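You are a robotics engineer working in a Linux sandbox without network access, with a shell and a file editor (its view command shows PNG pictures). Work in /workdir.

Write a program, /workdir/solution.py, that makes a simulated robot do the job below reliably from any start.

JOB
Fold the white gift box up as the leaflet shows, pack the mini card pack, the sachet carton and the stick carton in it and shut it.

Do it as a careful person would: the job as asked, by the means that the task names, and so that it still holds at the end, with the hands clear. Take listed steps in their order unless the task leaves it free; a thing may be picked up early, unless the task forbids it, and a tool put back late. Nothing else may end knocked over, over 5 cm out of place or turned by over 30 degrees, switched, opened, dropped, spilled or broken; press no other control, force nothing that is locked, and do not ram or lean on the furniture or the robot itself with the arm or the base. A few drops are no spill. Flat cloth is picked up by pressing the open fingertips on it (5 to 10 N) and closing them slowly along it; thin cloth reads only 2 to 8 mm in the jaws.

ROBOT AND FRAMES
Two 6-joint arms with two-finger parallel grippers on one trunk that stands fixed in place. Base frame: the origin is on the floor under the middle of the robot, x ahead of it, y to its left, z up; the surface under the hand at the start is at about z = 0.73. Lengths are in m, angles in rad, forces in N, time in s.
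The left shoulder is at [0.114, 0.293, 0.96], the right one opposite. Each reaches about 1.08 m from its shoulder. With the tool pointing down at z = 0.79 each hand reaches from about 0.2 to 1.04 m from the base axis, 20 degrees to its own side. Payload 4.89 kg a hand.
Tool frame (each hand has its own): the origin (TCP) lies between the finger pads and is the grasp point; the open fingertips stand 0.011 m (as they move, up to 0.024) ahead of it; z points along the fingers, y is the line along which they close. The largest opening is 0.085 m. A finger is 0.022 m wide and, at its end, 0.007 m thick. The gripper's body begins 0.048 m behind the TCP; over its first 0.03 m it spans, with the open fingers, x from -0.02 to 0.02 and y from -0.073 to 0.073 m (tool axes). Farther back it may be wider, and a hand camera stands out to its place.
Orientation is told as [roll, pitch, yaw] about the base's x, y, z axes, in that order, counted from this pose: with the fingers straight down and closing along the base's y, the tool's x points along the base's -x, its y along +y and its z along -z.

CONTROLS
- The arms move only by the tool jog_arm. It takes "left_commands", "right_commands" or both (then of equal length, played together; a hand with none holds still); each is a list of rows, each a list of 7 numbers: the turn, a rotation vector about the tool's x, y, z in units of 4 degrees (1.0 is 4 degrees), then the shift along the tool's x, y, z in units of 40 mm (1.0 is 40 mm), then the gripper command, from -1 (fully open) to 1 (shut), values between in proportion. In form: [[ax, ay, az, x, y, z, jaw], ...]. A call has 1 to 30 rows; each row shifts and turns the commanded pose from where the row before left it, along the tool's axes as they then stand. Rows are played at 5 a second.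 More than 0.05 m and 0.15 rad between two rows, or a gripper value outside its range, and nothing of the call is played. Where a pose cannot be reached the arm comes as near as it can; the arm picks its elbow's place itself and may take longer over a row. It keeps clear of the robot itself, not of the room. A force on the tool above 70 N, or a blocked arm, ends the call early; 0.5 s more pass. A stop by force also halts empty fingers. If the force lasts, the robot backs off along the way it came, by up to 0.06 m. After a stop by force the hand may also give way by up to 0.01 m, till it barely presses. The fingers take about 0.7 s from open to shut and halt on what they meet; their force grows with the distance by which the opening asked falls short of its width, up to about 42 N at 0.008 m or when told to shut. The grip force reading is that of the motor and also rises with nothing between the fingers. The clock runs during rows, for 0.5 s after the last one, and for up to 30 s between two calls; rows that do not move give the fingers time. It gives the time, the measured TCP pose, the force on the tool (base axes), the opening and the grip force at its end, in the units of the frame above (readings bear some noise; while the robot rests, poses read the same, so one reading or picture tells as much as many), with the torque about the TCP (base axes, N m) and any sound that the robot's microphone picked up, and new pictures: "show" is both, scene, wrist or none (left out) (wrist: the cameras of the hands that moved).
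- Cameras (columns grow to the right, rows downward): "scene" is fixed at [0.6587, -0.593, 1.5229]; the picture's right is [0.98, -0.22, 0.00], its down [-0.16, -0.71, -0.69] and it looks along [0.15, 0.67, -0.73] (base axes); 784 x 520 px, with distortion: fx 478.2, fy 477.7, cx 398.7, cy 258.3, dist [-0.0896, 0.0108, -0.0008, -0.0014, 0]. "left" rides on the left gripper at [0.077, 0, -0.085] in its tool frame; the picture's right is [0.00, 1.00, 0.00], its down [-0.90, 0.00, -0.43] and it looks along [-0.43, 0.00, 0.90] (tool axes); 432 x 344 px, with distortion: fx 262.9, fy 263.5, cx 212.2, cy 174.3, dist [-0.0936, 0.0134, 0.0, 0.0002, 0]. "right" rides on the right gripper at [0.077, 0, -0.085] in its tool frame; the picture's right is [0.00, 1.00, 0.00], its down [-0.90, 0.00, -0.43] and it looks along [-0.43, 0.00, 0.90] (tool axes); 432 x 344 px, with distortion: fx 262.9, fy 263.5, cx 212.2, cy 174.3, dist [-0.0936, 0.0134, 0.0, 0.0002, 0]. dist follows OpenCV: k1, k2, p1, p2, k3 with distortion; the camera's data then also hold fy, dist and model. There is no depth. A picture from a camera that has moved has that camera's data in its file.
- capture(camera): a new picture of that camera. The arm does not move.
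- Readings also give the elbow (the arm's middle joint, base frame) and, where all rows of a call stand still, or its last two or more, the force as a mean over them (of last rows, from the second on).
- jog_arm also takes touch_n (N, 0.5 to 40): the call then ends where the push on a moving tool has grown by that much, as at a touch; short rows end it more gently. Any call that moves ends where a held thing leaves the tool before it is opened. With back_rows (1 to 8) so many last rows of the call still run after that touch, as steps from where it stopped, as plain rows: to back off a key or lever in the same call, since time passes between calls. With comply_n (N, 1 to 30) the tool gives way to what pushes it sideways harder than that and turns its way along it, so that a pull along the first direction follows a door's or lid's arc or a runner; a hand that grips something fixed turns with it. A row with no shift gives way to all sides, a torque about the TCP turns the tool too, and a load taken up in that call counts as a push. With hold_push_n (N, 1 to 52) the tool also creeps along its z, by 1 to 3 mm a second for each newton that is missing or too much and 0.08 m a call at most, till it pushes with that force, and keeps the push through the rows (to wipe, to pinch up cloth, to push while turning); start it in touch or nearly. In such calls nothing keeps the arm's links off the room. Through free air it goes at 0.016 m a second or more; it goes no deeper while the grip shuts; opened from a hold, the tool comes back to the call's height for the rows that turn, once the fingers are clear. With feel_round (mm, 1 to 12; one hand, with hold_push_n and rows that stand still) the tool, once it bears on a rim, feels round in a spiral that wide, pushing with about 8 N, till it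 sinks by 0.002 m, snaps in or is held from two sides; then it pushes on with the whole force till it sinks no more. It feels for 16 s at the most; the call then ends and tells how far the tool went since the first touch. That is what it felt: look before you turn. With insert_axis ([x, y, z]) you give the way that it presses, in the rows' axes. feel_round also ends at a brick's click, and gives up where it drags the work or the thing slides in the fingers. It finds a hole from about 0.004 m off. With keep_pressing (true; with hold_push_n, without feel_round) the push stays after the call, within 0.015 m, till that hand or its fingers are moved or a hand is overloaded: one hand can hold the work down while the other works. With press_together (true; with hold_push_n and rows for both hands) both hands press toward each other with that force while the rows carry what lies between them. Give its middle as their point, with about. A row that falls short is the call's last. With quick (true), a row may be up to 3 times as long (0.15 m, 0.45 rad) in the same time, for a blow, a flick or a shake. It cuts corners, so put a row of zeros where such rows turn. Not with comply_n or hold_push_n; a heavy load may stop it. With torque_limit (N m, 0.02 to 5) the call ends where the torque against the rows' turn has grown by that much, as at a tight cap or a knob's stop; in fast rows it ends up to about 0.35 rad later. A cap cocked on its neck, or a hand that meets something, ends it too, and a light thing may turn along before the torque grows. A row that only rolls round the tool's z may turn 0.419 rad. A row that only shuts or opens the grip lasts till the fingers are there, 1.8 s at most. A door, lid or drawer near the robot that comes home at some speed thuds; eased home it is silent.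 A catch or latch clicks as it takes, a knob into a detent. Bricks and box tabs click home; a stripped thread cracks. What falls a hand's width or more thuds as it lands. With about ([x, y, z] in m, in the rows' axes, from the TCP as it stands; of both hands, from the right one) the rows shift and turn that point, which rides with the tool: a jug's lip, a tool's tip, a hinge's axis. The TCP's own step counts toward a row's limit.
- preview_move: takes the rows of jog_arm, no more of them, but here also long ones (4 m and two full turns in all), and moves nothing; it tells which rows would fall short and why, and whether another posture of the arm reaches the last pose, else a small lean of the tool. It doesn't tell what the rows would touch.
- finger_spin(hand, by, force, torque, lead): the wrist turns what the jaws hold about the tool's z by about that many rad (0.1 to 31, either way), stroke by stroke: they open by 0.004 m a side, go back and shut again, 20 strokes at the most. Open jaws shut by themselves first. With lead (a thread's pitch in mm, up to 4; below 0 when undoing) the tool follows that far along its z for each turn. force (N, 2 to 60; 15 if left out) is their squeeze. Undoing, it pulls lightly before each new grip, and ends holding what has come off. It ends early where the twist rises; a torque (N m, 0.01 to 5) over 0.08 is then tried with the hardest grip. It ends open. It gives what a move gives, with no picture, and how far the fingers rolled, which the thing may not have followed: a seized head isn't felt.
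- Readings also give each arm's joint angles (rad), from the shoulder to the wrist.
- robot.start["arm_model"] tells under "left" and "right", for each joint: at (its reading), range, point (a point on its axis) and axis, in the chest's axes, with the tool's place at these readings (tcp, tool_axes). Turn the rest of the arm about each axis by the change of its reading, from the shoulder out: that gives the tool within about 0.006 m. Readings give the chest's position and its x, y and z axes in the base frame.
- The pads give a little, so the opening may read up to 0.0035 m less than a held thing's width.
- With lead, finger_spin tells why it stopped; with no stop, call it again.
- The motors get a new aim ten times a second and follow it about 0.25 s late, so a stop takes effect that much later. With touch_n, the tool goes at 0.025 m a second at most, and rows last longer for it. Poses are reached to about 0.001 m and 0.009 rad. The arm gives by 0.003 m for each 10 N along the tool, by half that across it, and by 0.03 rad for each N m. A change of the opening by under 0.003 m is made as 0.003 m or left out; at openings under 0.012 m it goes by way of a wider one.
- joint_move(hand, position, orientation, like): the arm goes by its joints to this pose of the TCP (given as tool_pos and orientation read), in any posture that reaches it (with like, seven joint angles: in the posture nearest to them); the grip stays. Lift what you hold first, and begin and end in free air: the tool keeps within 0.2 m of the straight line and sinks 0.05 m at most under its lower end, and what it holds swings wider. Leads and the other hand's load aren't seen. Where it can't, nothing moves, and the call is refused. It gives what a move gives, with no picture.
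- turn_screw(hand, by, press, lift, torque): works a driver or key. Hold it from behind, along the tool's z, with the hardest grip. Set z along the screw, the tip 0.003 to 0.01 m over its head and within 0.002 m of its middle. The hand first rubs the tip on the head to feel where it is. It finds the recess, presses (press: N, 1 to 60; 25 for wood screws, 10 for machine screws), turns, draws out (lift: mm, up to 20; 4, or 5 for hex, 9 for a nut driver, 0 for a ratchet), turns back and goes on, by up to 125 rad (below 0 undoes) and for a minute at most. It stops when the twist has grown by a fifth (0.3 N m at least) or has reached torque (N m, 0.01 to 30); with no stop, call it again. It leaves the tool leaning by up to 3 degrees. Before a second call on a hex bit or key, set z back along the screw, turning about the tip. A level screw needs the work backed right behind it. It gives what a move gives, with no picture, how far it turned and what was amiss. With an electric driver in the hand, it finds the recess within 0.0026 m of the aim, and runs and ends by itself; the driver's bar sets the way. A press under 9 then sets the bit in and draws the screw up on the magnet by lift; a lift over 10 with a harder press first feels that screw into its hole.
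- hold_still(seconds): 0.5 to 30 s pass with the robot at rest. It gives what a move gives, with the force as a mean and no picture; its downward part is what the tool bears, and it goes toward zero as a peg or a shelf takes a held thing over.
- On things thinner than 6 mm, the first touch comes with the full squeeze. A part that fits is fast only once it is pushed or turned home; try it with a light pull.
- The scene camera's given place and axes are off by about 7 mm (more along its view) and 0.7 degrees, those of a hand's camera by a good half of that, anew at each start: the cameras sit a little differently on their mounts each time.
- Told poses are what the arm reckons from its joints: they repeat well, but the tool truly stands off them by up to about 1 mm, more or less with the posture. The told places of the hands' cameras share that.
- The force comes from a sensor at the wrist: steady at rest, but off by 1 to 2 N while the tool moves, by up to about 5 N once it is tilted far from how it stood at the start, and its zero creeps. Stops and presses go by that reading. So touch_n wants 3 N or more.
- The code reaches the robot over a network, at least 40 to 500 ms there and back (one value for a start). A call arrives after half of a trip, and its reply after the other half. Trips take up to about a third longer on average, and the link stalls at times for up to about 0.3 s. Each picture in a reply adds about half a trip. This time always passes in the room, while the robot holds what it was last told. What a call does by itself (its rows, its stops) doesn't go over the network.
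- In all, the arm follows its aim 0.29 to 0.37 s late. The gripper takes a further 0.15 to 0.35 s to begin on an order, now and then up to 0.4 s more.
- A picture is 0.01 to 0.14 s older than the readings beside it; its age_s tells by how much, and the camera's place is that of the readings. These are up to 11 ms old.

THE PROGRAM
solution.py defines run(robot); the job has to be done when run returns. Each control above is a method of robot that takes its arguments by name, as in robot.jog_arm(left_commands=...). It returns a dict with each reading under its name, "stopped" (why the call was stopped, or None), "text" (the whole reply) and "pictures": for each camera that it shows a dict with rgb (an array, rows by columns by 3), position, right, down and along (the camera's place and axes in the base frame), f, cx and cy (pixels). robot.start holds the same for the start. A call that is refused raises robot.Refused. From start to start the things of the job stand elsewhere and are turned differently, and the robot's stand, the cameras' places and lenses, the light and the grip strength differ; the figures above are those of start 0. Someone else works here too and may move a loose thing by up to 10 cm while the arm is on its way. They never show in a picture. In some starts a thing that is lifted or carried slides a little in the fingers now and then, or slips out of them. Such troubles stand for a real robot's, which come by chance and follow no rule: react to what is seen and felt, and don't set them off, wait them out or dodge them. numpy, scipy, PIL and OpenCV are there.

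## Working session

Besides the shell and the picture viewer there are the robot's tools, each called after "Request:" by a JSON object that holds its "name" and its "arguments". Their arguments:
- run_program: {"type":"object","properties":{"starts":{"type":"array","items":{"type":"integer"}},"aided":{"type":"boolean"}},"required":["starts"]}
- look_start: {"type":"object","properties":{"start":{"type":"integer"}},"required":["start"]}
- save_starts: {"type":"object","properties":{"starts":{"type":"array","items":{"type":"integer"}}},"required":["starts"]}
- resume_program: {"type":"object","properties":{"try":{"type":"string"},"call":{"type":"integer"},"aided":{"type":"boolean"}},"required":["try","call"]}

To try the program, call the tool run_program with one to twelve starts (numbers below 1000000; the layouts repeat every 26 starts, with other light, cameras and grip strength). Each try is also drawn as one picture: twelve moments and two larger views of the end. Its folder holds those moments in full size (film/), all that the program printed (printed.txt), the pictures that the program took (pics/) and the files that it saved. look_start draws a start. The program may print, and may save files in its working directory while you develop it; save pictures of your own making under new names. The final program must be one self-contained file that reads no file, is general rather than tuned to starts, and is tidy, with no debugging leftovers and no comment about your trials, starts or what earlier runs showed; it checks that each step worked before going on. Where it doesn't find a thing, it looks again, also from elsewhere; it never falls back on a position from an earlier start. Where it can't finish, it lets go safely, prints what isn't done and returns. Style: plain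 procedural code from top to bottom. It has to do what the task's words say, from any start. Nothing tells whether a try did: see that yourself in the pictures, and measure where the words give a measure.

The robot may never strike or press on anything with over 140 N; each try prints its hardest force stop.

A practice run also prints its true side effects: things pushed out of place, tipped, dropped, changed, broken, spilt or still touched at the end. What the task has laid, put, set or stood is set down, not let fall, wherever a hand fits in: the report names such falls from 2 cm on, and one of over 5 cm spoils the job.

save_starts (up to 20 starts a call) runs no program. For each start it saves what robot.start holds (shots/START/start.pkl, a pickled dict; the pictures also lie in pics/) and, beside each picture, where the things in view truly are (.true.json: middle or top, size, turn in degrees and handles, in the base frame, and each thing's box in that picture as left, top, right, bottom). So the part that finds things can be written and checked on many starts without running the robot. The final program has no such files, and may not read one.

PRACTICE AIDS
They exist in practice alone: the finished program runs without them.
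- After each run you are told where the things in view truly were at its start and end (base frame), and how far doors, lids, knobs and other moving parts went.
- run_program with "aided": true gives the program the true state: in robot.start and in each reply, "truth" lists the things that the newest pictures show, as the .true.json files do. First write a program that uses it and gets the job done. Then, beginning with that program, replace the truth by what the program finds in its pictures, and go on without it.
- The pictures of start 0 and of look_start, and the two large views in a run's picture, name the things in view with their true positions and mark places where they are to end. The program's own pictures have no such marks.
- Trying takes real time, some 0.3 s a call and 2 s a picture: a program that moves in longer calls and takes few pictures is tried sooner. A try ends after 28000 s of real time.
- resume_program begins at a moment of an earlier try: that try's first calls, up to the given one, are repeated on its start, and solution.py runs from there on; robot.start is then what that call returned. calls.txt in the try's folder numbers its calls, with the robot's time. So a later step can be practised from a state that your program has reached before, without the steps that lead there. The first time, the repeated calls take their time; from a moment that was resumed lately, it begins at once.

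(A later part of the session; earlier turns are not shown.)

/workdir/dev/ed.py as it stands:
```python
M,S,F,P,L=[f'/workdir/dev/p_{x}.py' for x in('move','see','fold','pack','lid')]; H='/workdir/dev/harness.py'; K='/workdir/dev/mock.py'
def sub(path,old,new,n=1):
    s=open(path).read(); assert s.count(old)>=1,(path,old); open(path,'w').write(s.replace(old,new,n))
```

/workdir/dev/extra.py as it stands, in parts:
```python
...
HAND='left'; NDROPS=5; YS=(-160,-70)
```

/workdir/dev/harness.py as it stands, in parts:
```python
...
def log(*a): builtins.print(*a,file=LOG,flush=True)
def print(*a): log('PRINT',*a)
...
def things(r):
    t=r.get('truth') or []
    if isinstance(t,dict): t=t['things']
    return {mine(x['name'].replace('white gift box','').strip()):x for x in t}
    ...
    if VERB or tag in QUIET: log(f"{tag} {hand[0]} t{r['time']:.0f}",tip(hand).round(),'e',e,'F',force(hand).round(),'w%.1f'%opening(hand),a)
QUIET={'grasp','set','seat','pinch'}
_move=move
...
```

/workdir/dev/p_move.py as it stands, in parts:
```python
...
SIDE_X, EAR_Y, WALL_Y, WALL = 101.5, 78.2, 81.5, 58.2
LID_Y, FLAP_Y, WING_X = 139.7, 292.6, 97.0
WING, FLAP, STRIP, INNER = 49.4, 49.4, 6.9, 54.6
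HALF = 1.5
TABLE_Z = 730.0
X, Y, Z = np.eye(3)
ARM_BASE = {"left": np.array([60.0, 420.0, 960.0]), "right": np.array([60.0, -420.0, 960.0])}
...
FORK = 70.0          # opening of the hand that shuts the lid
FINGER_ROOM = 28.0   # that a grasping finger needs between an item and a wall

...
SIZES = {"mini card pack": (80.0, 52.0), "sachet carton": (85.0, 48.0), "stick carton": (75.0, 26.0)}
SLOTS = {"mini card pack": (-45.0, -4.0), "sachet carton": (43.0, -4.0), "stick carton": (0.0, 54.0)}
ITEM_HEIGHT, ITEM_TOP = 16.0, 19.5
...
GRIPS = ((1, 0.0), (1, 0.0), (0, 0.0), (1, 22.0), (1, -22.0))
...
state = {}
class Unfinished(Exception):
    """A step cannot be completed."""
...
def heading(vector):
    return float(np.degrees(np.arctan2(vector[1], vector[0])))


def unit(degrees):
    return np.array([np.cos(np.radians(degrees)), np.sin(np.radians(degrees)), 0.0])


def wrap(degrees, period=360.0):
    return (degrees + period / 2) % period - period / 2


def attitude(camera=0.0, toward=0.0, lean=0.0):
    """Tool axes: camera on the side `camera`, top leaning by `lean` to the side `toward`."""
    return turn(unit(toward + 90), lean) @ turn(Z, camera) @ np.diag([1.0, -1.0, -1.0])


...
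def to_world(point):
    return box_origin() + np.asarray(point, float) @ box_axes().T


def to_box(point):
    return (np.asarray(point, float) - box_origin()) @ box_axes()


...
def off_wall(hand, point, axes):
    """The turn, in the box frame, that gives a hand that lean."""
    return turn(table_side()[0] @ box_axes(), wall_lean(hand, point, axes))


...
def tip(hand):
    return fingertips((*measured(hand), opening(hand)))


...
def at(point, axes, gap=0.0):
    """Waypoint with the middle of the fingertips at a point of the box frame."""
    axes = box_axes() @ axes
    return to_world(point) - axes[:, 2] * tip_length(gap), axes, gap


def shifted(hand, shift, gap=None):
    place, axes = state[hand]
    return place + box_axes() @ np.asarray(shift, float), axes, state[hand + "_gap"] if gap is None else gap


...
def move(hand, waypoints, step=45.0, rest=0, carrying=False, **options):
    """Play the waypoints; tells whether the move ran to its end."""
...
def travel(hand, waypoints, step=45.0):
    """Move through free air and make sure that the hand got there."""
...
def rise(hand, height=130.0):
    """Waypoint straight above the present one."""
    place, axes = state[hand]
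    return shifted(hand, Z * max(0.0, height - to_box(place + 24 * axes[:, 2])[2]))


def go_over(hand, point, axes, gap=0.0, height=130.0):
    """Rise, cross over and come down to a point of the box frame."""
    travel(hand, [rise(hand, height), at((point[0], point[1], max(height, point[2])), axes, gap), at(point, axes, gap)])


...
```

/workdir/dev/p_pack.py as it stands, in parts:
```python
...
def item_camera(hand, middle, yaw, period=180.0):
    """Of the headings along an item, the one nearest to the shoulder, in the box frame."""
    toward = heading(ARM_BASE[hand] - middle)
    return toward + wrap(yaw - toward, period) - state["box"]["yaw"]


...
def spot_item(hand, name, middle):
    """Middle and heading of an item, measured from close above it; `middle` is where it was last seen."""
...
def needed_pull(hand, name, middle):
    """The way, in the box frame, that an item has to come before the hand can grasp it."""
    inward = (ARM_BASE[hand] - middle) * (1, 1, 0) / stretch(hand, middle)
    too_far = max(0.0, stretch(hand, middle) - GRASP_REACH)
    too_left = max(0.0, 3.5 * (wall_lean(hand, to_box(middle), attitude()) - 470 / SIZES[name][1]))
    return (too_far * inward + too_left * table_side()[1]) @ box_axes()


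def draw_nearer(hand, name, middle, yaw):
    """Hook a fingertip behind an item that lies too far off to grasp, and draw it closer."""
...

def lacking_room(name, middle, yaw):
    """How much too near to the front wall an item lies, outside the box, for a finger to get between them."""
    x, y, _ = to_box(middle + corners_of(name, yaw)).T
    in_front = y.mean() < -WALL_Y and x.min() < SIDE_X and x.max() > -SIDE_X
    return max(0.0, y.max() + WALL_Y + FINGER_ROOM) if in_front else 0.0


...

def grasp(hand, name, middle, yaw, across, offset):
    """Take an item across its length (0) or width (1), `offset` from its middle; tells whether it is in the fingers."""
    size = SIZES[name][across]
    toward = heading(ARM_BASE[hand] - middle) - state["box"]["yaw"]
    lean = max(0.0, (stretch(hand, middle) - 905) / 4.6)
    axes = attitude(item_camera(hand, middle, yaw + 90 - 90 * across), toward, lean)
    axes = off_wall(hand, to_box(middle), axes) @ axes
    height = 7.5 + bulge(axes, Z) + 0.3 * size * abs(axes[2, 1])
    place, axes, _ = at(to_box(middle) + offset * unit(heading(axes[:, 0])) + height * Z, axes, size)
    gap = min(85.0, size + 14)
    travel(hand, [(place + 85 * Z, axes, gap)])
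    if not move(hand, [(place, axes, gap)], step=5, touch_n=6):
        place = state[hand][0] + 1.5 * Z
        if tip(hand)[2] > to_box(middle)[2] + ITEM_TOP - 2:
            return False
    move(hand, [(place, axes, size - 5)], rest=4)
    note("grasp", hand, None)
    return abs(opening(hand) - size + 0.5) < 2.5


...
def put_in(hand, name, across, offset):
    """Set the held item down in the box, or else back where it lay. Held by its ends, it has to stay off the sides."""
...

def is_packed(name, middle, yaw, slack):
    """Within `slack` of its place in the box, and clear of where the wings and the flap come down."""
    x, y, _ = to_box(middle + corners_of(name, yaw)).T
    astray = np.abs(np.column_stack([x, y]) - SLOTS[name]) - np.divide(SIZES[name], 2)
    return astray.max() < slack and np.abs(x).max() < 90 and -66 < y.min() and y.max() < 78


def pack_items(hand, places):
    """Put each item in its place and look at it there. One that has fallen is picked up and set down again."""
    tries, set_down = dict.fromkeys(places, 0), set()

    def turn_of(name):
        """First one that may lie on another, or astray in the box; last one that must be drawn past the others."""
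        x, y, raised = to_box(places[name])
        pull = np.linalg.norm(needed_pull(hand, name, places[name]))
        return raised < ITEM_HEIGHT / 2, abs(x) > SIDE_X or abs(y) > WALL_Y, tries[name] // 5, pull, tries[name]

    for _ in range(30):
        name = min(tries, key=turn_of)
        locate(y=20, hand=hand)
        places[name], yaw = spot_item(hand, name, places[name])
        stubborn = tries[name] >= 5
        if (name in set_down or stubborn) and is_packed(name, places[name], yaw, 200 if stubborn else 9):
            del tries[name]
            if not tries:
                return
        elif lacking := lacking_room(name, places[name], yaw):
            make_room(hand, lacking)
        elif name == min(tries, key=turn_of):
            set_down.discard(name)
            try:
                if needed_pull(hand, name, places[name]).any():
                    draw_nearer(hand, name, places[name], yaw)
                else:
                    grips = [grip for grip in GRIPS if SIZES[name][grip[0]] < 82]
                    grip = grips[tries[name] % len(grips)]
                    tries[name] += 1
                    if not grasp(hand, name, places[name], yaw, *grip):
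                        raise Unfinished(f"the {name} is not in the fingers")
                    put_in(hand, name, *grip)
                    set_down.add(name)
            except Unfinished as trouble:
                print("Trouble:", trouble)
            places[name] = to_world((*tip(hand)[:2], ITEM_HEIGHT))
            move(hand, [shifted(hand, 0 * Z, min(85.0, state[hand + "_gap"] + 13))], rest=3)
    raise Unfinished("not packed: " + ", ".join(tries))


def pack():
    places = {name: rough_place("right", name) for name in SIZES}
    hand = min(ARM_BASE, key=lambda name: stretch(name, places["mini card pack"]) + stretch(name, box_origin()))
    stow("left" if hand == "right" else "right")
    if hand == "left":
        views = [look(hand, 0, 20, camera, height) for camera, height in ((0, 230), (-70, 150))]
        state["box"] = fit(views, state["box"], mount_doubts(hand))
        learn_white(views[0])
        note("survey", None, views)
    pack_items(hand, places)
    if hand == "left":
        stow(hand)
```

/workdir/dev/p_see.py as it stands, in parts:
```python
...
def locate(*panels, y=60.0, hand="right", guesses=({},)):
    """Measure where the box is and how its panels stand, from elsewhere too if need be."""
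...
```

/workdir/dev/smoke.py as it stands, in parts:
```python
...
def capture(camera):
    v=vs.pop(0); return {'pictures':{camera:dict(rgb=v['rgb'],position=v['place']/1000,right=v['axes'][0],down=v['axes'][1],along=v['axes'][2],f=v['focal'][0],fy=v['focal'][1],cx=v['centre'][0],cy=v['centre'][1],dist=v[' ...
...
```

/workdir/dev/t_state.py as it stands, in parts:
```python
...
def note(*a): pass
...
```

View /workdir/dev/m1.png

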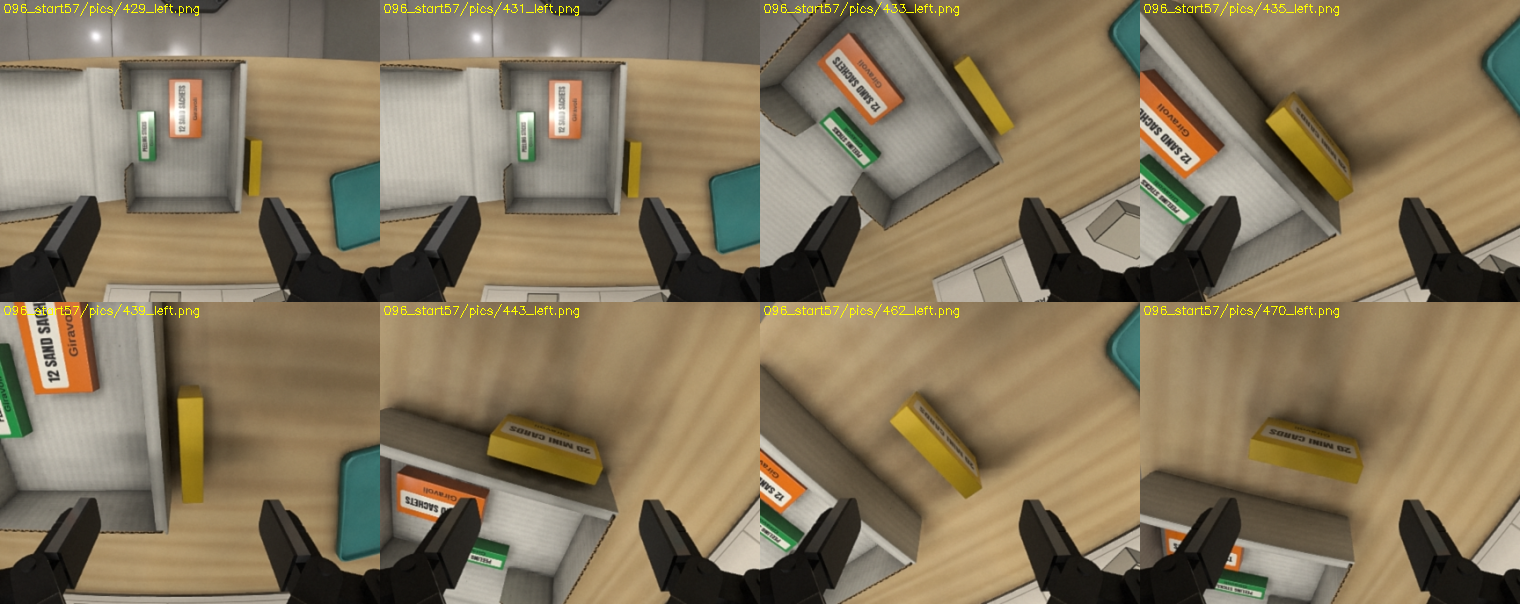

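```bash
cd /workdir && cat > /tmp/e.py <<'EOF'
exec(open('dev/ed.py').read())
s=open(P).read()
a=s.index('def lacking_room'); b=s.index('def grasp(')
s=s[:a]+'''def is_inside(point):
    """Whether a point of the box frame lies between the sides and behind the front wall."""
    return abs(point[0]) < SIDE_X and point[1] > FRONT_Y


def has_room(name, middle, yaw, across):
    """Whether the fingers open wide enough for this grip, and no wall stands where they come down."""
    size, point = SIZES[name][across], to_box(middle)
    reach = (size / 2 + FINGER_ROOM) * unit(yaw - state["box"]["yaw"] + 90 * across)
    return size < 82 and is_inside(point + reach) == is_inside(point) == is_inside(point - reach)


def drag_clear(hand, name, middle, yaw):
    """Press the fingertips on a fallen item and draw it off the wall beside it. One that stands on edge tips over."""
    point = to_box(middle) * (1, 1, 0)
    if is_inside(point):
        way = np.clip((*SLOTS[name], 0) - point, -45, 45)
        way *= X if abs(way[0]) > 15 else Y
    else:
        way = 45 * unit(heading(point))
    if abs(point[0]) < SIDE_X:
        point[1] = max(point[1], FRONT_Y + 22) if is_inside(point) else min(point[1], FRONT_Y - 22)
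    axes = attitude(item_camera(hand, middle, yaw + 90))
    axes = off_wall(hand, point, axes) @ axes
    go_over(hand, point + 75 * Z, axes, height=90)
    if not move(hand, [at(point + 8 * Z, axes)], step=4, touch_n=4):
        note("touch", hand, None)
        move(hand, [shifted(hand, way)], step=3, hold_push_n=4)
    note("dragged", hand, None)
    travel(hand, [rise(hand, 90)])


'''+s[b:]
a=s.index('def pack_items'); b=s.index('def pack():')
s=s[:a]+'''def pack_items(hand, places):
    """Put each item in its place and look at it there. One that has fallen is picked up and set down again."""
    tries, set_down = dict.fromkeys(places, 0), set()

    def turn_of(name):
        """First one that may lie on another, or astray in the box; last one that must be drawn past the others."""
        point = to_box(places[name])
        pull = np.linalg.norm(needed_pull(hand, name, places[name]))
        return point[2] < ITEM_HEIGHT / 2, not is_inside(point), tries[name] // 5, pull, tries[name]

    for _ in range(40):
        name = min(tries, key=turn_of)
        locate(y=20, hand=hand)
        places[name], yaw = spot_item(hand, name, places[name])
        stubborn = tries[name] >= 9
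        if (name in set_down or stubborn) and is_packed(name, places[name], yaw, 200 if stubborn else 9):
            del tries[name]
            if not tries:
                return
        elif name == min(tries, key=turn_of):
            set_down.discard(name)
            try:
                if needed_pull(hand, name, places[name]).any():
                    draw_nearer(hand, name, places[name], yaw)
                else:
                    tries[name] += 1
                    if shift_item(hand, name, places[name], yaw, tries[name] - 1):
                        set_down.add(name)
            except Unfinished as trouble:
                print("Trouble:", trouble)
            places[name] = to_world((*tip(hand)[:2], ITEM_HEIGHT))
            move(hand, [shifted(hand, 0 * Z, min(85.0, state[hand + "_gap"] + 13))], rest=3)
    raise Unfinished("not packed: " + ", ".join(tries))


'''+s[b:]
s=s.replace('''def is_packed(''','''def shift_item(hand, name, middle, yaw, attempt):
    """Carry an item into the box or, where it cannot be grasped, drag it clear; tells whether it was set down."""
    grips = [grip for grip in GRIPS if has_room(name, middle, yaw, grip[0])]
    if not grips or attempt % 4 == 3:
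        drag_clear(hand, name, middle, yaw)
        return False
    grip = grips[attempt % len(grips)]
    if not grasp(hand, name, middle, yaw, *grip):
        raise Unfinished(f"the {name} is not in the fingers")
    put_in(hand, name, *grip)
    return True


def is_packed(''')
open(P,'w').write(s)
sub(M,'FINGER_ROOM = 28.0   # that a grasping finger needs between an item and a wall','FINGER_ROOM = 41.0   # that a grasping finger needs between an item and the middle of a wall')
sub(M,'HALF = 1.5\n','HALF = 1.5\nFRONT_Y = STRIP / 2 - WALL_Y\n')
sub(H,"QUIET={'grasp',","QUIET={'touch','dragged','grasp',")
EOF
python /tmp/e.py; grep -n "FRONT_Y" dev/p_*.py; sed -n '/^def blank_panels/,/^def panel_frames/p' dev/p_see.py; cat > dev/drops.py <<'EOF'

import random
def truth_of(name,hand):
    r=state['robot'].capture(camera=hand); t=things(r).get(name)
    if not t: t=things(state['robot'].capture(camera='scene')).get(name)
    return 'unseen' if not t else '%s yaw%.0f'%(to_box(1000*np.array(t['centre'])).round(),wrap(t['yaw']-state['box']['yaw'],180))
def drop(hand,name,y):
    locate(y=20,hand=hand)
    m,yaw=spot_item(hand,name,to_world((*SLOTS[name],0)))
    if not grasp(hand,name,m,yaw,1,0.): raise Unfinished('test grasp')
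    place,axes=state[hand]; gap=state[hand+'_gap']; x=SLOTS[name][0]+random.uniform(-25,25)
    def wp(x,y,g):
        p=to_box(place); return to_world((x,y,p[2]+73)),axes,g
    move(hand,[rise(hand,78),wp(x+random.uniform(-20,20),y-100,gap)],step=25,rest=1)
    _move(hand,[wp(x,y,gap),wp(x,y+50,gap+16)],step=25,rest=2)
    state[hand+'_gap']=gap
    places={name:to_world((*tip(hand)[:2],ITEM_HEIGHT))}
    move(hand,[shifted(hand,0*Z,min(85.,gap+13))],rest=3)
    locate(y=20,hand=hand)
    log('DROP',name,y,'->',truth_of(name,hand),'t%.0f'%state['reply']['time'])
    try: pack_items(hand,places)
    finally: log('END',truth_of(name,hand),'t%.0f'%state['reply']['time'])
def drops():
    for name,y in CASES: drop(HAND,[n for n in SIZES if n.startswith(name)][0],y)
EOF
(cat dev/drops.py; echo "HAND='left'; CASES=[('mini',-101),('sachet',-125),('stick',-120),('sachet',-70),('mini',-60),('stick',-70),('sachet',-100),('mini',-85)]") > dev/extra.py; dev/mk drops 69 pack s=57 v=0
```

```text
dev/p_move.py:20:FRONT_Y = STRIP / 2 - WALL_Y
dev/p_pack.py:81:    return abs(point[0]) < SIDE_X and point[1] > FRONT_Y
dev/p_pack.py:100:        point[1] = max(point[1], FRONT_Y + 22) if is_inside(point) else min(point[1], FRONT_Y - 22)
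def blank_panels():
    """Each panel's parent and flat outline, counterclockwise; its crease joins the last corner to the first."""
    def across(*half):
        return [*half, *[(-x, y) for x, y in half[::-1]]]

    panels = {
        "base": (None, across((SIDE_X, -WALL_Y), (SIDE_X, WALL_Y))),
        "front wall": ("base", across((-102.5, -WALL_Y), (-102.5, -LID_Y))),
        "wall top": ("front wall", across((-98.5, -LID_Y), (-98.5, -LID_Y - STRIP))),
        "inner wall": ("wall top", across((-98.5, -LID_Y - STRIP), (-95.5, -201.6))),
        "back wall": ("base", across((102.5, WALL_Y), (102.5, LID_Y))),
        "lid": ("back wall", across((WING_X, LID_Y), (WING_X, FLAP_Y))),
        "flap": ("lid", across((93.5, FLAP_Y), (80.5, FLAP_Y + FLAP)))}
    ear = [(157.5, EAR_Y), (157.5, 118), (147, 137.3), (104.5, 137.3), (104.5, EAR_Y)]
    wing = [(WING_X, 146), (104, 147), (116, 154), (130, 171),
            (WING_X + WING, 200), (WING_X + WING, 266), (WING_X, 285)]
    for name, sx in (("near", 1), ("far", -1)):
        side = [(SIDE_X, -EAR_Y), (SIDE_X + WALL, -EAR_Y), (SIDE_X + WALL, EAR_Y), (SIDE_X, EAR_Y)]
        panels[name + " side"] = "base", [(sx * x, y) for x, y in side[::sx]]
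        panels[name + " wing"] = "lid", [(sx * x, y) for x, y in wing[::sx]]
        for end, sy in (("front", -1), ("back", 1)):
            panels[f"{name} {end} ear"] = name + " side", [(sx * x, sy * y) for x, y in ear[::sx * sy]]
    return {name: (parent, np.array([(x, y, HALF) for x, y in outline])) for name, (parent, outline) in panels.items()}


PANELS = blank_panels()
# Panels with few edges of their own are judged by those that they carry too.
WITNESSES = {"near side": ["near side", "near front ear", "near back ear"],
             "far side": ["far side", "far front ear", "far back ear"],
             "front wall": ["front wall", "wall top", "inner wall"], "lid": ["lid", "near wing", "far wing", "flap"],
             "back wall": ["back wall", "lid", "near wing", "far wing", "flap"]}
UNMEASURED = ("wall top", "inner wall")
POSE_DOUBTS = {"x": 20.0, "y": 20.0, "yaw": 5.0}


def panel_frames(model):
resume 069_start57 ['258', '744.8', 's', 'hold_still']
```

```bash
cd /workdir && python - <<'EOF'
exec(open('dev/ed.py').read())
sub(P,'''    """Whether a point of the box frame lies between the sides and behind the front wall."""
    return abs(point[0]) < SIDE_X and point[1] > FRONT_Y''','''    """Whether a point of the box frame lies in the box, whose back wall leans out with the open lid."""
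    return abs(point[0]) < SIDE_X and FRONT_Y < point[1] < LID_Y''')
EOF
dev/mk drops 69 pack s=57 v=0
```

```text
resume 069_start57 ['258', '744.8', 's', 'hold_still']
```

Request:
{"name": "resume_program", "arguments": {"try": "069_start57", "call": 258, "aided": true}}

```text
start 57: the program ran to its end; ended at 2175 s after 800 calls; force stops 0; side effects: gift cards was dropped, not set down; mini card pack was let fall 5 cm into its place; picture: runs/097_start57/film.png
truly, at the start (base frame, m): white gift box middle [0.778, -0.005, 0.731], turned 180.0 degrees; mini card pack middle [0.794, 0.345, 0.742], turned -166.0 degrees; white gift box inside top [0.778, -0.006, 0.733], turned 180.0 degrees; sachet carton middle [0.814, 0.267, 0.742], turned -167.0 degrees; stick carton middle [0.777, 0.41, 0.742], turned -165.0 degrees; white gift box right back ear middle [0.647, -0.112, 0.731], turned to 0.0 degrees (shut 90.0, open 0.0); white gift box right lid wing middle [0.658, -0.224, 0.731], turned to 0.0 degrees (shut 90.0, open 0.0); white gift box back wall middle [0.778, -0.115, 0.731], turned to -0.0 degrees (shut 90.0, open 0.0); white gift box right side middle [0.647, -0.005, 0.731], turned to 0.0 degrees (shut 90.0, open 0.0); white gift box lid middle [0.778, -0.221, 0.731], turned to 0.0 degrees (shut 90.0, open 0.0); white gift box lid flap middle [0.778, -0.322, 0.731], turned to 0.0 degrees (shut 90.0, open 0.0); gift tray middle [0.797, 0.333, 0.736], turned -166.0 degrees; white gift box right front ear middle [0.648, 0.103, 0.731], turned to -0.0 degrees (shut 90.0, open 0.0); white gift box left lid wing middle [0.897, -0.224, 0.731], turned to 0.0 degrees (shut 90.0, open 0.0); white gift box left back ear middle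 [0.908, -0.112, 0.731], turned to 0.0 degrees (shut 90.0, open 0.0); white gift box front wall middle [0.778, 0.106, 0.731], turned to -0.0 degrees (shut 90.0, open 0.0)
truly, at the end (base frame, m): white gift box middle [0.697, -0.049, 0.731], turned 180.0 degrees; mini card pack middle [0.725, -0.025, 0.75], turned 176.0 degrees; white gift box inside top [0.697, -0.051, 0.733], turned 180.0 degrees; sachet carton middle [0.654, -0.043, 0.741], turned 180.0 degrees; stick carton middle [0.696, -0.102, 0.741], turned 180.0 degrees; white gift box wall top middle [0.697, 0.03, 0.79], turned to 87.9 degrees (shut 90.0, open 0.0); white gift box inner wall middle [0.697, 0.026, 0.761], turned to 91.4 degrees (shut 90.0, open 0.0); white gift box front wall middle [0.697, 0.033, 0.761], turned to 89.5 degrees (shut 90.0, open 0.0); white gift box left side middle [0.798, -0.05, 0.761], turned to 89.4 degrees (shut 90.0, open 0.0); white gift box left back ear middle [0.769, -0.128, 0.761], turned to 88.8 degrees (shut 90.0, open 0.0); white gift box right side middle [0.595, -0.048, 0.761], turned to 89.1 degrees (shut 90.0, open 0.0); white gift box right back ear middle [0.624, -0.127, 0.761], turned to 89.6 degrees (shut 90.0, open 0.0); white gift box back wall middle [0.696, -0.158, 0.742], turned to 21.3 degrees (shut 90.0, open 0.0); white gift box left lid wing middle [0.791, -0.253, 0.801], turned to 94.1 degrees (shut 90.0, open 0.0); white gift box lid middle [0.696, -0.257, 0.779], turned to -1.1 degrees (shut 90.0, open 0.0); white gift box right lid wing middle [0.601, -0.252, 0.801], turned to 95.0 degrees (shut 90.0, open 0.0)
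truly, parts that move: white gift box right back ear turns from 90 (shut) to 0 (open) degrees: 0 at the start, 0 to 89.8 on the way, 89.6 at the end; white gift box right lid wing turns from 90 (shut) to 0 (open) degrees: 0 at the start, 0 to 95.1 on the way, 95 at the end; white gift box back wall turns from 90 (shut) to 0 (open) degrees: -0 at the start, -0 to 23.7 on the way, 21.3 at the end; white gift box right side turns from 90 (shut) to 0 (open) degrees: 0 at the start, 0 to 89.4 on the way, 89.1 at the end; white gift box lid turns from 90 (shut) to 0 (open) degrees: 0 at the start, -1.1 to 0 on the way, -1.1 at the end; white gift box lid flap turns from 90 (shut) to 0 (open) degrees: 0 at the start, 0 to 79 on the way, 78.8 at the end; white gift box right front ear turns from 90 (shut) to 0 (open) degrees: -0 at the start, -0 to 89.6 on the way, 89.6 at the end; white gift box left lid wing turns from 90 (shut) to 0 (open) degrees: 0 at the start, 0 to 94.2 on the way, 94.1 at the end
```

```bash
cd /workdir && grep -v "^ fit" runs/097*/log.txt | cut -c1-110 | awk '/^ item/{last=$0;next}{if(last!="")print last; last=""; print}'
```

```text
== drops t745 10:30:01 cpu0
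 item3 mini l [-44.  -4.] r0.5 err [-1.   0.1] 1 z741
   stop l [-44.  -3.  13.] F [-0. -0.  1.] stopped in row 17 (left hand): the force on the tool changed by as 
grasp l t763 [-44.  -3.  12.] e [-0.2  0.2  0.2] F [-0.  0.  3.] w52.1 
DROP mini card pack -101 -> [ -63. -135.    8.] yaw1 t773
 item7 mini l [ -61. -136.] r0.8 err [-2.3  1.5] 1 z738
grasp l t790 [ -60. -136.    7.] e [ 0.6  0.  -0.1] F [-0.  0.  0.] w80.2 
   stop l [-17.  -4.  27.] F [-0.  1.  1.] stopped in row 16 (left hand): the force on the tool changed by as 
   stop l [-17.  -4.  27.] F [-0.  0.  2.] stopped in row 3 (left hand): the force on the tool changed by as m
set l t798 [-17.  -4.  27.] e [0. 0. 0.] F [-0.  0.  2.] w80.2 
 item10 mini l [-17.   1.] r1.8 err [-1.5 -2.5] 6 z752
   stop l [-17.   1.  17.] F [0. 0. 0.] stopped in row 17 (left hand): the force on the tool changed by as muc
grasp l t819 [-17.   1.  15.] e [-0.3  0.  -0.3] F [0. 0. 0.] w54.0 
PRINT Trouble: the mini card pack is not in the fingers
 item13 mini l [-18.   4.] r1.7 err [-1.3 -2.5] 5 z752
   stop l [-18.   4.  19.] F [0. 0. 1.] stopped in row 17 (left hand): the force on the tool changed by as muc
PRINT Trouble: the mini card pack is not in the fingers
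 item16 mini l [-19.   4.] r1.7 err [-1.  -2.9] 6 z752
   stop l [-19.   4.  32.] F [-1.  0.  1.] stopped in row 13 (left hand): the force on the tool changed by as 
touch l t852 [-19.   4.  32.] e [0. 0. 0.] F [-1.  0.  1.] w0.0 
dragged l t855 [-46.   5.  27.] e [0. 0. 0.] F [1. 0. 0.] w0.0 
 item19 mini l [-18.   4.] r1.7 err [-1.4 -2.5] 5 z752
grasp l t878 [-41.   1.   9.] e [-0.8  0.   0.6] F [-1. -0. -0.] w54.3 
PRINT Trouble: the mini card pack is not in the fingers
 item22 mini l [-18.   4.] r1.7 err [-1.5 -3.2] 6 z752
   stop l [-18.   5.  19.] F [ 0. -1.  1.] stopped in row 17 (left hand): the force on the tool changed by as 
PRINT Trouble: the mini card pack is not in the fingers
 item25 mini l [-19.   4.] r1.8 err [-1.4 -3.4] 6 z752
   stop l [-18.   5.  19.] F [ 0. -1.  2.] stopped in row 18 (left hand): the force on the tool changed by as 
PRINT Trouble: the mini card pack is not in the fingers
 item28 mini l [-19.   4.] r1.7 err [-1.2 -3.1] 5 z752
   stop l [-19.   4.  32.] F [-1. -0.  1.] stopped in row 13 (left hand): the force on the tool changed by as 
touch l t927 [-19.   4.  32.] e [0. 0. 0.] F [-1. -0.  1.] w0.0 
dragged l t929 [-45.   3.  27.] e [0. 0. 0.] F [ 0. -0.  0.] w0.0 
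 item31 mini l [-18.   4.] r1.7 err [-1.3 -3.3] 6 z752
   stop l [ 3.  6. 19.] F [ 1. -1.  2.] stopped in row 18 (left hand): the force on the tool changed by as muc
PRINT Trouble: the mini card pack is not in the fingers
 item34 mini l [-19.   4.] r1.7 err [-1.2 -3.4] 6 z752
END [-20.   1.  22.] yaw1 t959
 item43 sach l [44. -5.] r2.7 err [-0.4  0.8] 1 z741
grasp l t992 [45. -4.  8.] e [-0.5  0.5  0.4] F [ 1. -1.  0.] w47.9 
DROP sachet carton -125 -> [  54. -111.    8.] yaw6 t1002
 item47 sach l [  57. -112.] r0.5 err [-2.2  1. ] 1 z738
   stop l [  56. -112.   16.] F [-0. -0.  1.] stopped in row 17 (left hand): the force on the tool changed by 
touch l t1017 [  56. -112.   16.] e [0. 0. 0.] F [-0. -0.  1.] w0.0 
dragged l t1021 [  76. -152.   16.] e [0. 0. 0.] F [-1.  1.  3.] w0.0 
 item50 sach l [  76. -152.] r0.6 err [-1.7  1.4] 0 z738
grasp l t1043 [  76. -152.    8.] e [ 0.1 -0.2  0.3] F [-0.  0.  1.] w47.1 
   stop l [43. -4. 26.] F [1. 0. 1.] stopped in row 17 (left hand): the force on the tool changed by as muc
   stop l [43. -4. 25.] F [0. 0. 1.] stopped in row 3 (left hand): the force on the tool changed by as much
set l t1051 [43. -4. 25.] e [0. 0. 0.] F [0. 0. 1.] w47.1 
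 item59 sach l [33.  3.] r3.3 err [ 9.8 -6.7] -2 z752
grasp l t1085 [60. -2.  7.] e [-0.1 -0.1 -0.4] F [ 0.  0. -0.] w50.2 
PRINT Trouble: the sachet carton is not in the fingers
 item68 sach l [35.  3.] r3.3 err [ 8.9 -6.3] -4 z752
   stop l [39.  2. 33.] F [ 0. -0.  1.] stopped in row 13 (left hand): the force on the tool changed by as muc
touch l t1117 [39.  2. 33.] e [0. 0. 0.] F [ 0. -0.  1.] w0.0 
dragged l t1118 [39. -4. 33.] e [0. 0. 0.] F [1. 1. 3.] w0.0 
 item76 sach l [39. -3.] r2.4 err [ 4.1 -4.6] -7 z752
grasp l t1154 [38. -3.  8.] e [-0.7  0.3  0.4] F [-0. -0.  2.] w48.6 
set l t1160 [42. -4.  7.] e [-1.  -0.3  2.4] F [ 1. -0.  3.] w48.3 
 item84 sach l [44.  2.] r2.3 err [ 4.4 -5.5] -8 z751
   stop l [43.  2. 32.] F [-0. -0.  0.] stopped in row 15 (left hand): the force on the tool changed by as muc
PRINT Trouble: the sachet carton is not in the fingers
 item91 sach l [46.  1.] r2.4 err [ 3.4 -4. ] -7 z751
grasp l t1220 [68. -1.  8.] e [ 0.1 -0.2  0.1] F [ 0. -1.  1.] w50.2 
PRINT Trouble: the sachet carton is not in the fingers
 item95 sach l [50. -3.] r1.5 err [-1.2  0.6] -3 z751
   stop l [50. -3. 30.] F [ 0. -0.  0.] stopped in row 14 (left hand): the force on the tool changed by as muc
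touch l t1239 [50. -3. 30.] e [0. 0. 0.] F [ 0. -0.  0.] w0.0 
dragged l t1240 [50. -4. 30.] e [0. 0. 0.] F [0. 1. 2.] w0.0 
 item103 sach l [46.  2.] r2.4 err [ 4.1 -4.5] -6 z751
grasp l t1275 [45.  2.  8.] e [-0.2  0.5  0.4] F [0. 0. 1.] w48.3 
   stop l [42. -3.  8.] F [-0.  0.  1.] stopped in row 19 (left hand): the force on the tool changed by as muc
set l t1282 [42. -3.  8.] e [0. 0. 0.] F [-0.  0.  1.] w48.3 
 item106 sach l [50. -4.] r1.2 err [-1.  1.] -2 z751
grasp l t1301 [50. -5. 25.] e [ 0.4 -0.7  1.4] F [0. 0. 1.] w47.9 
   stop l [43. -4. 26.] F [ 0. -1.  1.] stopped in row 16 (left hand): the force on the tool changed by as muc
   stop l [43. -4. 26.] F [ 0. -0.  2.] stopped in row 3 (left hand): the force on the tool changed by as much
set l t1308 [43. -4. 26.] e [0. 0. 0.] F [ 0. -0.  2.] w47.5 
 item115 sach l [31.  2.] r3.2 err [10.6 -5.6] 5 z752
END [41. -4. 22.] yaw-0 t1333
 item118 stic l [ 0. 56.] r0.4 err [-0.8 -0.3] 1 z741
   stop l [-0. 56. 13.] F [ 0. -0.  1.] stopped in row 17 (left hand): the force on the tool changed by as muc
grasp l t1350 [ 0. 56. 13.] e [ 0.3 -0.1 -0.8] F [ 1. -0.  1.] w25.5 
DROP stick carton -120 -> unseen t1361
 item122 stic l [  10. -113.] r1.2
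grasp l t1378 [  10. -113.    8.] e [-0.8 -0.4  1.3] F [-0.  0.  1.] w74.1 
   stop l [-1. 54. 12.] F [0. 0. 2.] stopped in row 19 (left hand): the force on the tool changed by as muc
set l t1386 [-1. 54. 12.] e [0. 0. 0.] F [0. 0. 2.] w74.1 
 item125 stic l [ 0. 56.] r0.5 err [-1.3  0.1] 1 z741
END [-1. 56. 11.] yaw0 t1398
 item134 sach l [31.  2.] r3.5 err [10.4 -5.6] -3 z752
   stop l [36.  1. 13.] F [-0. -0.  0.] stopped in row 18 (left hand): the force on the tool changed by as muc
grasp l t1431 [37.  0. 12.] e [ 0.5 -0.4  0.6] F [-0. -0.  2.] w48.6 
DROP sachet carton -70 -> [ 60. -49.  48.] yaw-1 t1440
 item144 sach l [ 59. -36.] r6.7 err [  1.2 -12.2] 55 z778
   stop l [ 56. -46.  71.] F [-0.  0. -1.] stopped in row 3 (left hand): the force on the tool changed by as m
touch l t1467 [ 56. -46.  71.] e [0. 0. 0.] F [-0.  0. -1.] w0.0 
dragged l t1471 [57. -4. 57.] e [0. 0. 0.] F [-0. -0. -0.] w0.0 
 item153 sach l [ 61. -32.] r3.8 err [ -1.2 -10.1] 23 z767
   stop l [ 64. -30.  19.] F [0. 0. 1.] stopped in row 17 (left hand): the force on the tool changed by as muc
touch l t1505 [ 64. -30.  19.] e [0. 0. 0.] F [0. 0. 1.] w0.0 
dragged l t1508 [ 42. -30.  19.] e [0. 0. 0.] F [ 2. -0.  2.] w0.0 
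 item156 sach l [ 56. -37.] r0.9 err [-2.1 -1.7] 3 z741
   stop l [ 56. -37.  19.] F [-0. -0.  1.] stopped in row 17 (left hand): the force on the tool changed by as 
touch l t1528 [ 56. -37.  19.] e [0. 0. 0.] F [-0. -0.  1.] w0.0 
dragged l t1531 [56. -4. 19.] e [0. 0. 0.] F [ 0. -2.  3.] w0.0 
 item159 sach l [ 57. -28.] r1.1 err [-2.6 -0.5] 2 z741
   stop l [ 56. -27.  19.] F [ 0. -0.  1.] stopped in row 17 (left hand): the force on the tool changed by as 
touch l t1551 [ 56. -27.  19.] e [0. 0. 0.] F [ 0. -0.  1.] w0.0 
dragged l t1554 [56. -4. 19.] e [0. 0. 0.] F [-0. -3.  5.] w0.0 
 item162 sach l [ 54. -16.] r1.4 err [ 0.1 -0.2] 1 z741
   stop l [ 54. -17.  19.] F [0. 0. 1.] stopped in row 16 (left hand): the force on the tool changed by as muc
touch l t1574 [ 54. -17.  19.] e [0. 0. 0.] F [0. 0. 1.] w0.0 
dragged l t1575 [54. -5. 19.] e [0. 0. 0.] F [ 1. -1.  3.] w0.0 
 item165 sach l [56. -6.] r1.1 err [-0.6  0.5] 0 z741
grasp l t1597 [56. -6.  7.] e [ 0.1 -0.2 -0.1] F [0. 0. 0.] w47.1 
   stop l [42. -4. 25.] F [ 0.  0. -0.] stopped in row 16 (left hand): the force on the tool changed by as muc
   stop l [43. -4. 25.] F [0. 0. 1.] stopped in row 3 (left hand): the force on the tool changed by as much
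set l t1604 [43. -4. 25.] e [0. 0. 0.] F [0. 0. 1.] w47.1 
 item172 sach l [39.  0.] r2.0 err [ 3.2 -4.4] -6 z750
END [42. -4. 20.] yaw-0 t1624
 item177 mini l [-28.   4.] r2.4 err [-0.7 -1.4] 0 z741
grasp l t1648 [-28.   5.  13.] e [-0.5  0.6  5.6] F [ 1. -0.  9.] w52.1 
DROP mini card pack -60 -> [-50. -35.  11.] yaw-2 t1657
 item181 mini l [-49. -36.] r0.8 err [-0.4  0.8] -1 z741
   stop l [-49. -35.  19.] F [-0. -0.  1.] stopped in row 16 (left hand): the force on the tool changed by as 
touch l t1672 [-49. -35.  19.] e [0. 0. 0.] F [-0. -0.  1.] w0.0 
dragged l t1675 [-49.  -4.  19.] e [0. 0. 0.] F [-2. -2.  4.] w0.0 
 item184 mini l [-49. -23.] r0.7 err [-1.1  0.3] 0 z741
   stop l [-50. -23.  19.] F [ 0. -0.  1.] stopped in row 17 (left hand): the force on the tool changed by as 
touch l t1696 [-50. -23.  19.] e [0. 0. 0.] F [ 0. -0.  1.] w0.0 
dragged l t1698 [-50.  -5.  19.] e [0. 0. 0.] F [-1. -2.  3.] w0.0 
 item187 mini l [-49. -22.] r0.6 err [-0.7  0.2] -0 z741
   stop l [-49. -21.  19.] F [ 0. -0.  1.] stopped in row 17 (left hand): the force on the tool changed by as 
touch l t1718 [-49. -21.  19.] e [0. 0. 0.] F [ 0. -0.  1.] w0.0 
dragged l t1720 [-49.  -5.  19.] e [0. 0. 0.] F [-0. -2.  3.] w0.0 
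 item190 mini l [-49. -17.] r0.7 err [-1. -0.] -0 z741
   stop l [-50. -17.  19.] F [0. 0. 2.] stopped in row 17 (left hand): the force on the tool changed by as muc
touch l t1740 [-50. -17.  19.] e [0. 0. 0.] F [0. 0. 2.] w0.0 
dragged l t1742 [-50.  -5.  19.] e [0. 0. 0.] F [ 0. -2.  3.] w0.0 
 item193 mini l [-49.  -6.] r0.6 err [-1.   0.8] -0 z741
grasp l t1764 [-49.  -6.   7.] e [ 0.1 -0.  -0.2] F [-1.  0.  3.] w52.1 
set l t1771 [-45.  -4.   7.] e [0.2 0.1 2.4] F [ 1. -1.  4.] w52.1 
 item196 mini l [-45.  -4.] r0.6 err [-0.6 -0. ] 1 z741
END [-45.  -4.  11.] yaw1 t1780
 item199 stic l [ 0. 58.] r0.4 err [-1.3  0.4] 1 z741
grasp l t1798 [-0. 57.  8.] e [-0.6 -0.6  1. ] F [-0.  0.  0.] w25.5 
DROP stick carton -70 -> [ 17. -45.  11.] yaw2 t1808
 item203 stic l [ 19. -44.] r0.3 err [-1.5 -0.4] 1 z741
grasp l t1825 [ 18. -44.   7.] e [-0.5  0.  -0. ] F [ 0. -0.  0.] w74.1 
   stop l [-0. 54.  7.] F [-0. -1.  1.] stopped in row 19 (left hand): the force on the tool changed by as muc
set l t1833 [-0. 54.  7.] e [0. 0. 0.] F [-0. -1.  1.] w74.1 
 item206 stic l [ 1. 54.] r0.4 err [-0.7  0. ] 1 z741
END [ 0. 54. 11.] yaw1 t1844
 item209 sach l [54. -3.] r1.0 err [-0.4  0.1] 1 z741
grasp l t1862 [54. -3.  8.] e [-0.6  0.1  0.3] F [-0.  0.  1.] w47.5 
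DROP sachet carton -100 -> unseen t1871
 item213 sach l [  29. -131.] r0.6
   stop l [  29. -131.   16.] F [0. 0. 1.] stopped in row 17 (left hand): the force on the tool changed by as 
touch l t1887 [  29. -131.   16.] e [0. 0. 0.] F [0. 0. 1.] w0.0 
dragged l t1890 [  38. -176.   16.] e [0. 0. 0.] F [0. 1. 2.] w0.0 
 item216 sach l [  37. -176.] r0.6 err [-2.3  1.5] 1 z738
grasp l t1912 [  37. -176.    8.] e [-0.5  0.1  0.5] F [0. 1. 1.] w47.1 
   stop l [42. -4. 11.] F [0. 0. 1.] stopped in row 19 (left hand): the force on the tool changed by as muc
set l t1920 [42. -4. 11.] e [0. 0. 0.] F [0. 0. 1.] w47.1 
 item219 sach l [41. -5.] r0.6 err [0.1 0.4] 1 z741
END [42. -4. 11.] yaw0 t1930
 item222 mini l [-45.  -4.] r0.7 err [-0.7 -0.2] 1 z741
grasp l t1947 [-45.  -4.   8.] e [-0.  -0.1  0.3] F [ 0. -0.  1.] w52.4 
DROP mini card pack -85 -> [-24. -52.  29.] yaw4 t1957
 item232 mini l [-38. -44.] r7.5 err [13.6 -8.4] -3 z759
   stop l [-40. -53.  55.] F [1. 0. 1.] stopped in row 8 (left hand): the force on the tool changed by as much
touch l t1986 [-40. -53.  55.] e [0. 0. 0.] F [1. 0. 1.] w0.0 
dragged l t1989 [-41.  -8.  53.] e [0. 0. 0.] F [ 0.  0. -0.] w0.0 
 item235 mini l [-27. -22.] r1.3 err [-0.6 -1.1] 2 z751
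   stop l [-27. -22.  30.] F [-0. -0.  2.] stopped in row 14 (left hand): the force on the tool changed by as 
touch l t2008 [-27. -22.  30.] e [0. 0. 0.] F [-0. -0.  2.] w0.0 
dragged l t2011 [-44. -23.  26.] e [0. 0. 0.] F [ 0. -0.  0.] w0.0 
 item238 mini l [-27. -21.] r1.2 err [-0.5 -2.2] 7 z751
   stop l [-27. -21.  30.] F [-1.  0.  2.] stopped in row 14 (left hand): the force on the tool changed by as 
touch l t2030 [-27. -21.  30.] e [0. 0. 0.] F [-1.  0.  2.] w0.0 
dragged l t2032 [-45. -20.  27.] e [0. 0. 0.] F [0. 0. 0.] w0.0 
 item241 mini l [-27. -21.] r1.2 err [-0.7 -2.2] 6 z751
   stop l [-27. -21.  30.] F [-0.  1.  0.] stopped in row 14 (left hand): the force on the tool changed by as 
touch l t2052 [-27. -21.  30.] e [0. 0. 0.] F [-0.  1.  0.] w0.0 
dragged l t2054 [-45. -22.  26.] e [0. 0. 0.] F [ 0.  1. -0.] w0.0 
 item244 mini l [-27. -22.] r1.2 err [-0.6 -0.9] 2 z751
   stop l [-27. -22.  30.] F [-1.  0.  1.] stopped in row 14 (left hand): the force on the tool changed by as 
touch l t2073 [-27. -22.  30.] e [0. 0. 0.] F [-1.  0.  1.] w0.0 
dragged l t2075 [-44. -23.  26.] e [0. 0. 0.] F [1. 1. 0.] w0.0 
 item247 mini l [-27. -22.] r1.2 err [-0.6 -1.7] 6 z751
   stop l [-27. -22.  30.] F [-0.  0.  1.] stopped in row 13 (left hand): the force on the tool changed by as 
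touch l t2094 [-27. -22.  30.] e [0. 0. 0.] F [-0.  0.  1.] w0.0 
dragged l t2097 [-45. -21.  26.] e [0. 0. 0.] F [0. 1. 1.] w0.0 
 item250 mini l [-28. -21.] r1.2 err [-0.3 -2. ] 6 z751
   stop l [-28. -22.  30.] F [-1.  0.  0.] stopped in row 14 (left hand): the force on the tool changed by as 
touch l t2116 [-28. -22.  30.] e [0. 0. 0.] F [-1.  0.  0.] w0.0 
dragged l t2118 [-45. -22.  26.] e [0. 0. 0.] F [1. 0. 2.] w0.0 
 item253 mini l [-28. -22.] r1.2 err [-1.3 -1.2] 3 z751
   stop l [-28. -22.  30.] F [-0.  0.  1.] stopped in row 14 (left hand): the force on the tool changed by as 
touch l t2137 [-28. -22.  30.] e [0. 0. 0.] F [-0.  0.  1.] w0.0 
dragged l t2139 [-45. -21.  26.] e [0. 0. 0.] F [-0.  0. -0.] w0.0 
 item256 mini l [-28. -21.] r1.1 err [-0.6 -1.7] 6 z751
   stop l [-29. -21.  30.] F [ 0. -0.  2.] stopped in row 14 (left hand): the force on the tool changed by as 
touch l t2159 [-29. -21.  30.] e [0. 0. 0.] F [ 0. -0.  2.] w0.0 
dragged l t2161 [-46. -21.  26.] e [0. 0. 0.] F [ 0. -0.  1.] w0.0 
 item259 mini l [-28. -21.] r1.1 err [-0.7 -1.5] 6 z750
END [-29. -23.  20.] yaw-4 t2173
DONE t2175 10:38:18
```

```bash
cd /workdir && grep  "^ fit\|^dragged\|^touch\|^DROP" runs/097*/log.txt | cut -c1-100 | awk '/^dragged/{print; getline; print}' | sed -n 1,40p
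```

```text
dragged l t855 [-46.   5.  27.] e [0. 0. 0.] F [1. 0. 0.] w0.0 
 fit17 t863 moved [-0.1  0.1] 0.0 sh0.87 err [ 0.6 -1. ] 0.1
dragged l t929 [-45.   3.  27.] e [0. 0. 0.] F [ 0. -0.  0.] w0.0 
 fit29 t937 moved [-0.2  0.1] -0.0 sh0.88 err [ 0.8 -0.6] 0.0
dragged l t1021 [  76. -152.   16.] e [0. 0. 0.] F [-1.  1.  3.] w0.0 
 fit48 t1028 moved [0.1 0.3] 0.1 sh0.85 err [ 1.6 -1.4] 0.1
dragged l t1118 [39. -4. 33.] e [0. 0. 0.] F [1. 1. 3.] w0.0 
 fit69 t1126 moved [-0.2 -0.1] -0.0 sh0.83 err [ 1.1 -1.1] -0.0
dragged l t1240 [50. -4. 30.] e [0. 0. 0.] F [0. 1. 2.] w0.0 
 fit96 t1247 moved [-0.3 -0.4] 0.1 sh0.83 err [ 1.4 -1.4] 0.1 bw:18/23
dragged l t1471 [57. -4. 57.] e [0. 0. 0.] F [-0. -0. -0.] w0.0 
 fit145 t1477 moved [0.  0.1] -0.1 sh0.78 err [ 0.9 -1.5] 0.2
dragged l t1508 [ 42. -30.  19.] e [0. 0. 0.] F [ 2. -0.  2.] w0.0 
 fit154 t1515 moved [-2.8  0.6] -0.2 sh0.81 err [ 1.1 -0.9] -0.0
dragged l t1531 [56. -4. 19.] e [0. 0. 0.] F [ 0. -2.  3.] w0.0 
 fit157 t1538 moved [-1.2  2. ] 0.2 sh0.81 err [ 0.9 -0.9] 0.1
dragged l t1554 [56. -4. 19.] e [0. 0. 0.] F [-0. -3.  5.] w0.0 
 fit160 t1561 moved [-0.1  1.9] 0.1 sh0.79 err [ 1.9 -1.1] 0.2
dragged l t1575 [54. -5. 19.] e [0. 0. 0.] F [ 1. -1.  3.] w0.0 
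 fit163 t1583 moved [-0.4  0.1] -0.0 sh0.80 err [ 1.4 -1. ] 0.2
dragged l t1675 [-49.  -4.  19.] e [0. 0. 0.] F [-2. -2.  4.] w0.0 
 fit182 t1683 moved [-0.7  3.2] -0.2 sh0.86 err [ 0.5 -0.8] 0.0 bw:28/22
dragged l t1698 [-50.  -5.  19.] e [0. 0. 0.] F [-1. -2.  3.] w0.0 
 fit185 t1706 moved [-0.9  3. ] -0.2 sh0.86 err [-0.4 -0.8] -0.2 bw:27/22
dragged l t1720 [-49.  -5.  19.] e [0. 0. 0.] F [-0. -2.  3.] w0.0 
 fit188 t1728 moved [-0.1  2.6] -0.2 sh0.89 err [ 0.5 -1.2] -0.5 bw:27/21
dragged l t1742 [-50.  -5.  19.] e [0. 0. 0.] F [ 0. -2.  3.] w0.0 
 fit191 t1750 moved [-0.1  0.2] -0.0 sh0.85 err [ 0.4 -1. ] -0.5
dragged l t1890 [  38. -176.   16.] e [0. 0. 0.] F [0. 1. 2.] w0.0 
 fit214 t1898 moved [0.1 0.5] -0.0 sh0.89 err [ 0.6 -1.2] -0.5
dragged l t1989 [-41.  -8.  53.] e [0. 0. 0.] F [ 0.  0. -0.] w0.0 
 fit233 t1997 moved [ 0.6 -0.1] 0.0 sh0.83 err [ 1.1 -1.2] -0.5
dragged l t2011 [-44. -23.  26.] e [0. 0. 0.] F [ 0. -0.  0.] w0.0 
 fit236 t2018 moved [-0.3 -0. ] -0.0 sh0.80 err [ 0.8 -1.2] -0.5
dragged l t2032 [-45. -20.  27.] e [0. 0. 0.] F [0. 0. 0.] w0.0 
 fit239 t2040 moved [0.1 0.2] 0.0 sh0.83 err [ 0.9 -1. ] -0.5
dragged l t2054 [-45. -22.  26.] e [0. 0. 0.] F [ 0.  1. -0.] w0.0 
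 fit242 t2061 moved [ 0.3 -0.3] 0.1 sh0.81 err [ 1.2 -1.3] -0.4
dragged l t2075 [-44. -23.  26.] e [0. 0. 0.] F [1. 1. 0.] w0.0 
 fit245 t2083 moved [-0.3  0.3] -0.1 sh0.83 err [ 0.9 -1. ] -0.5
```

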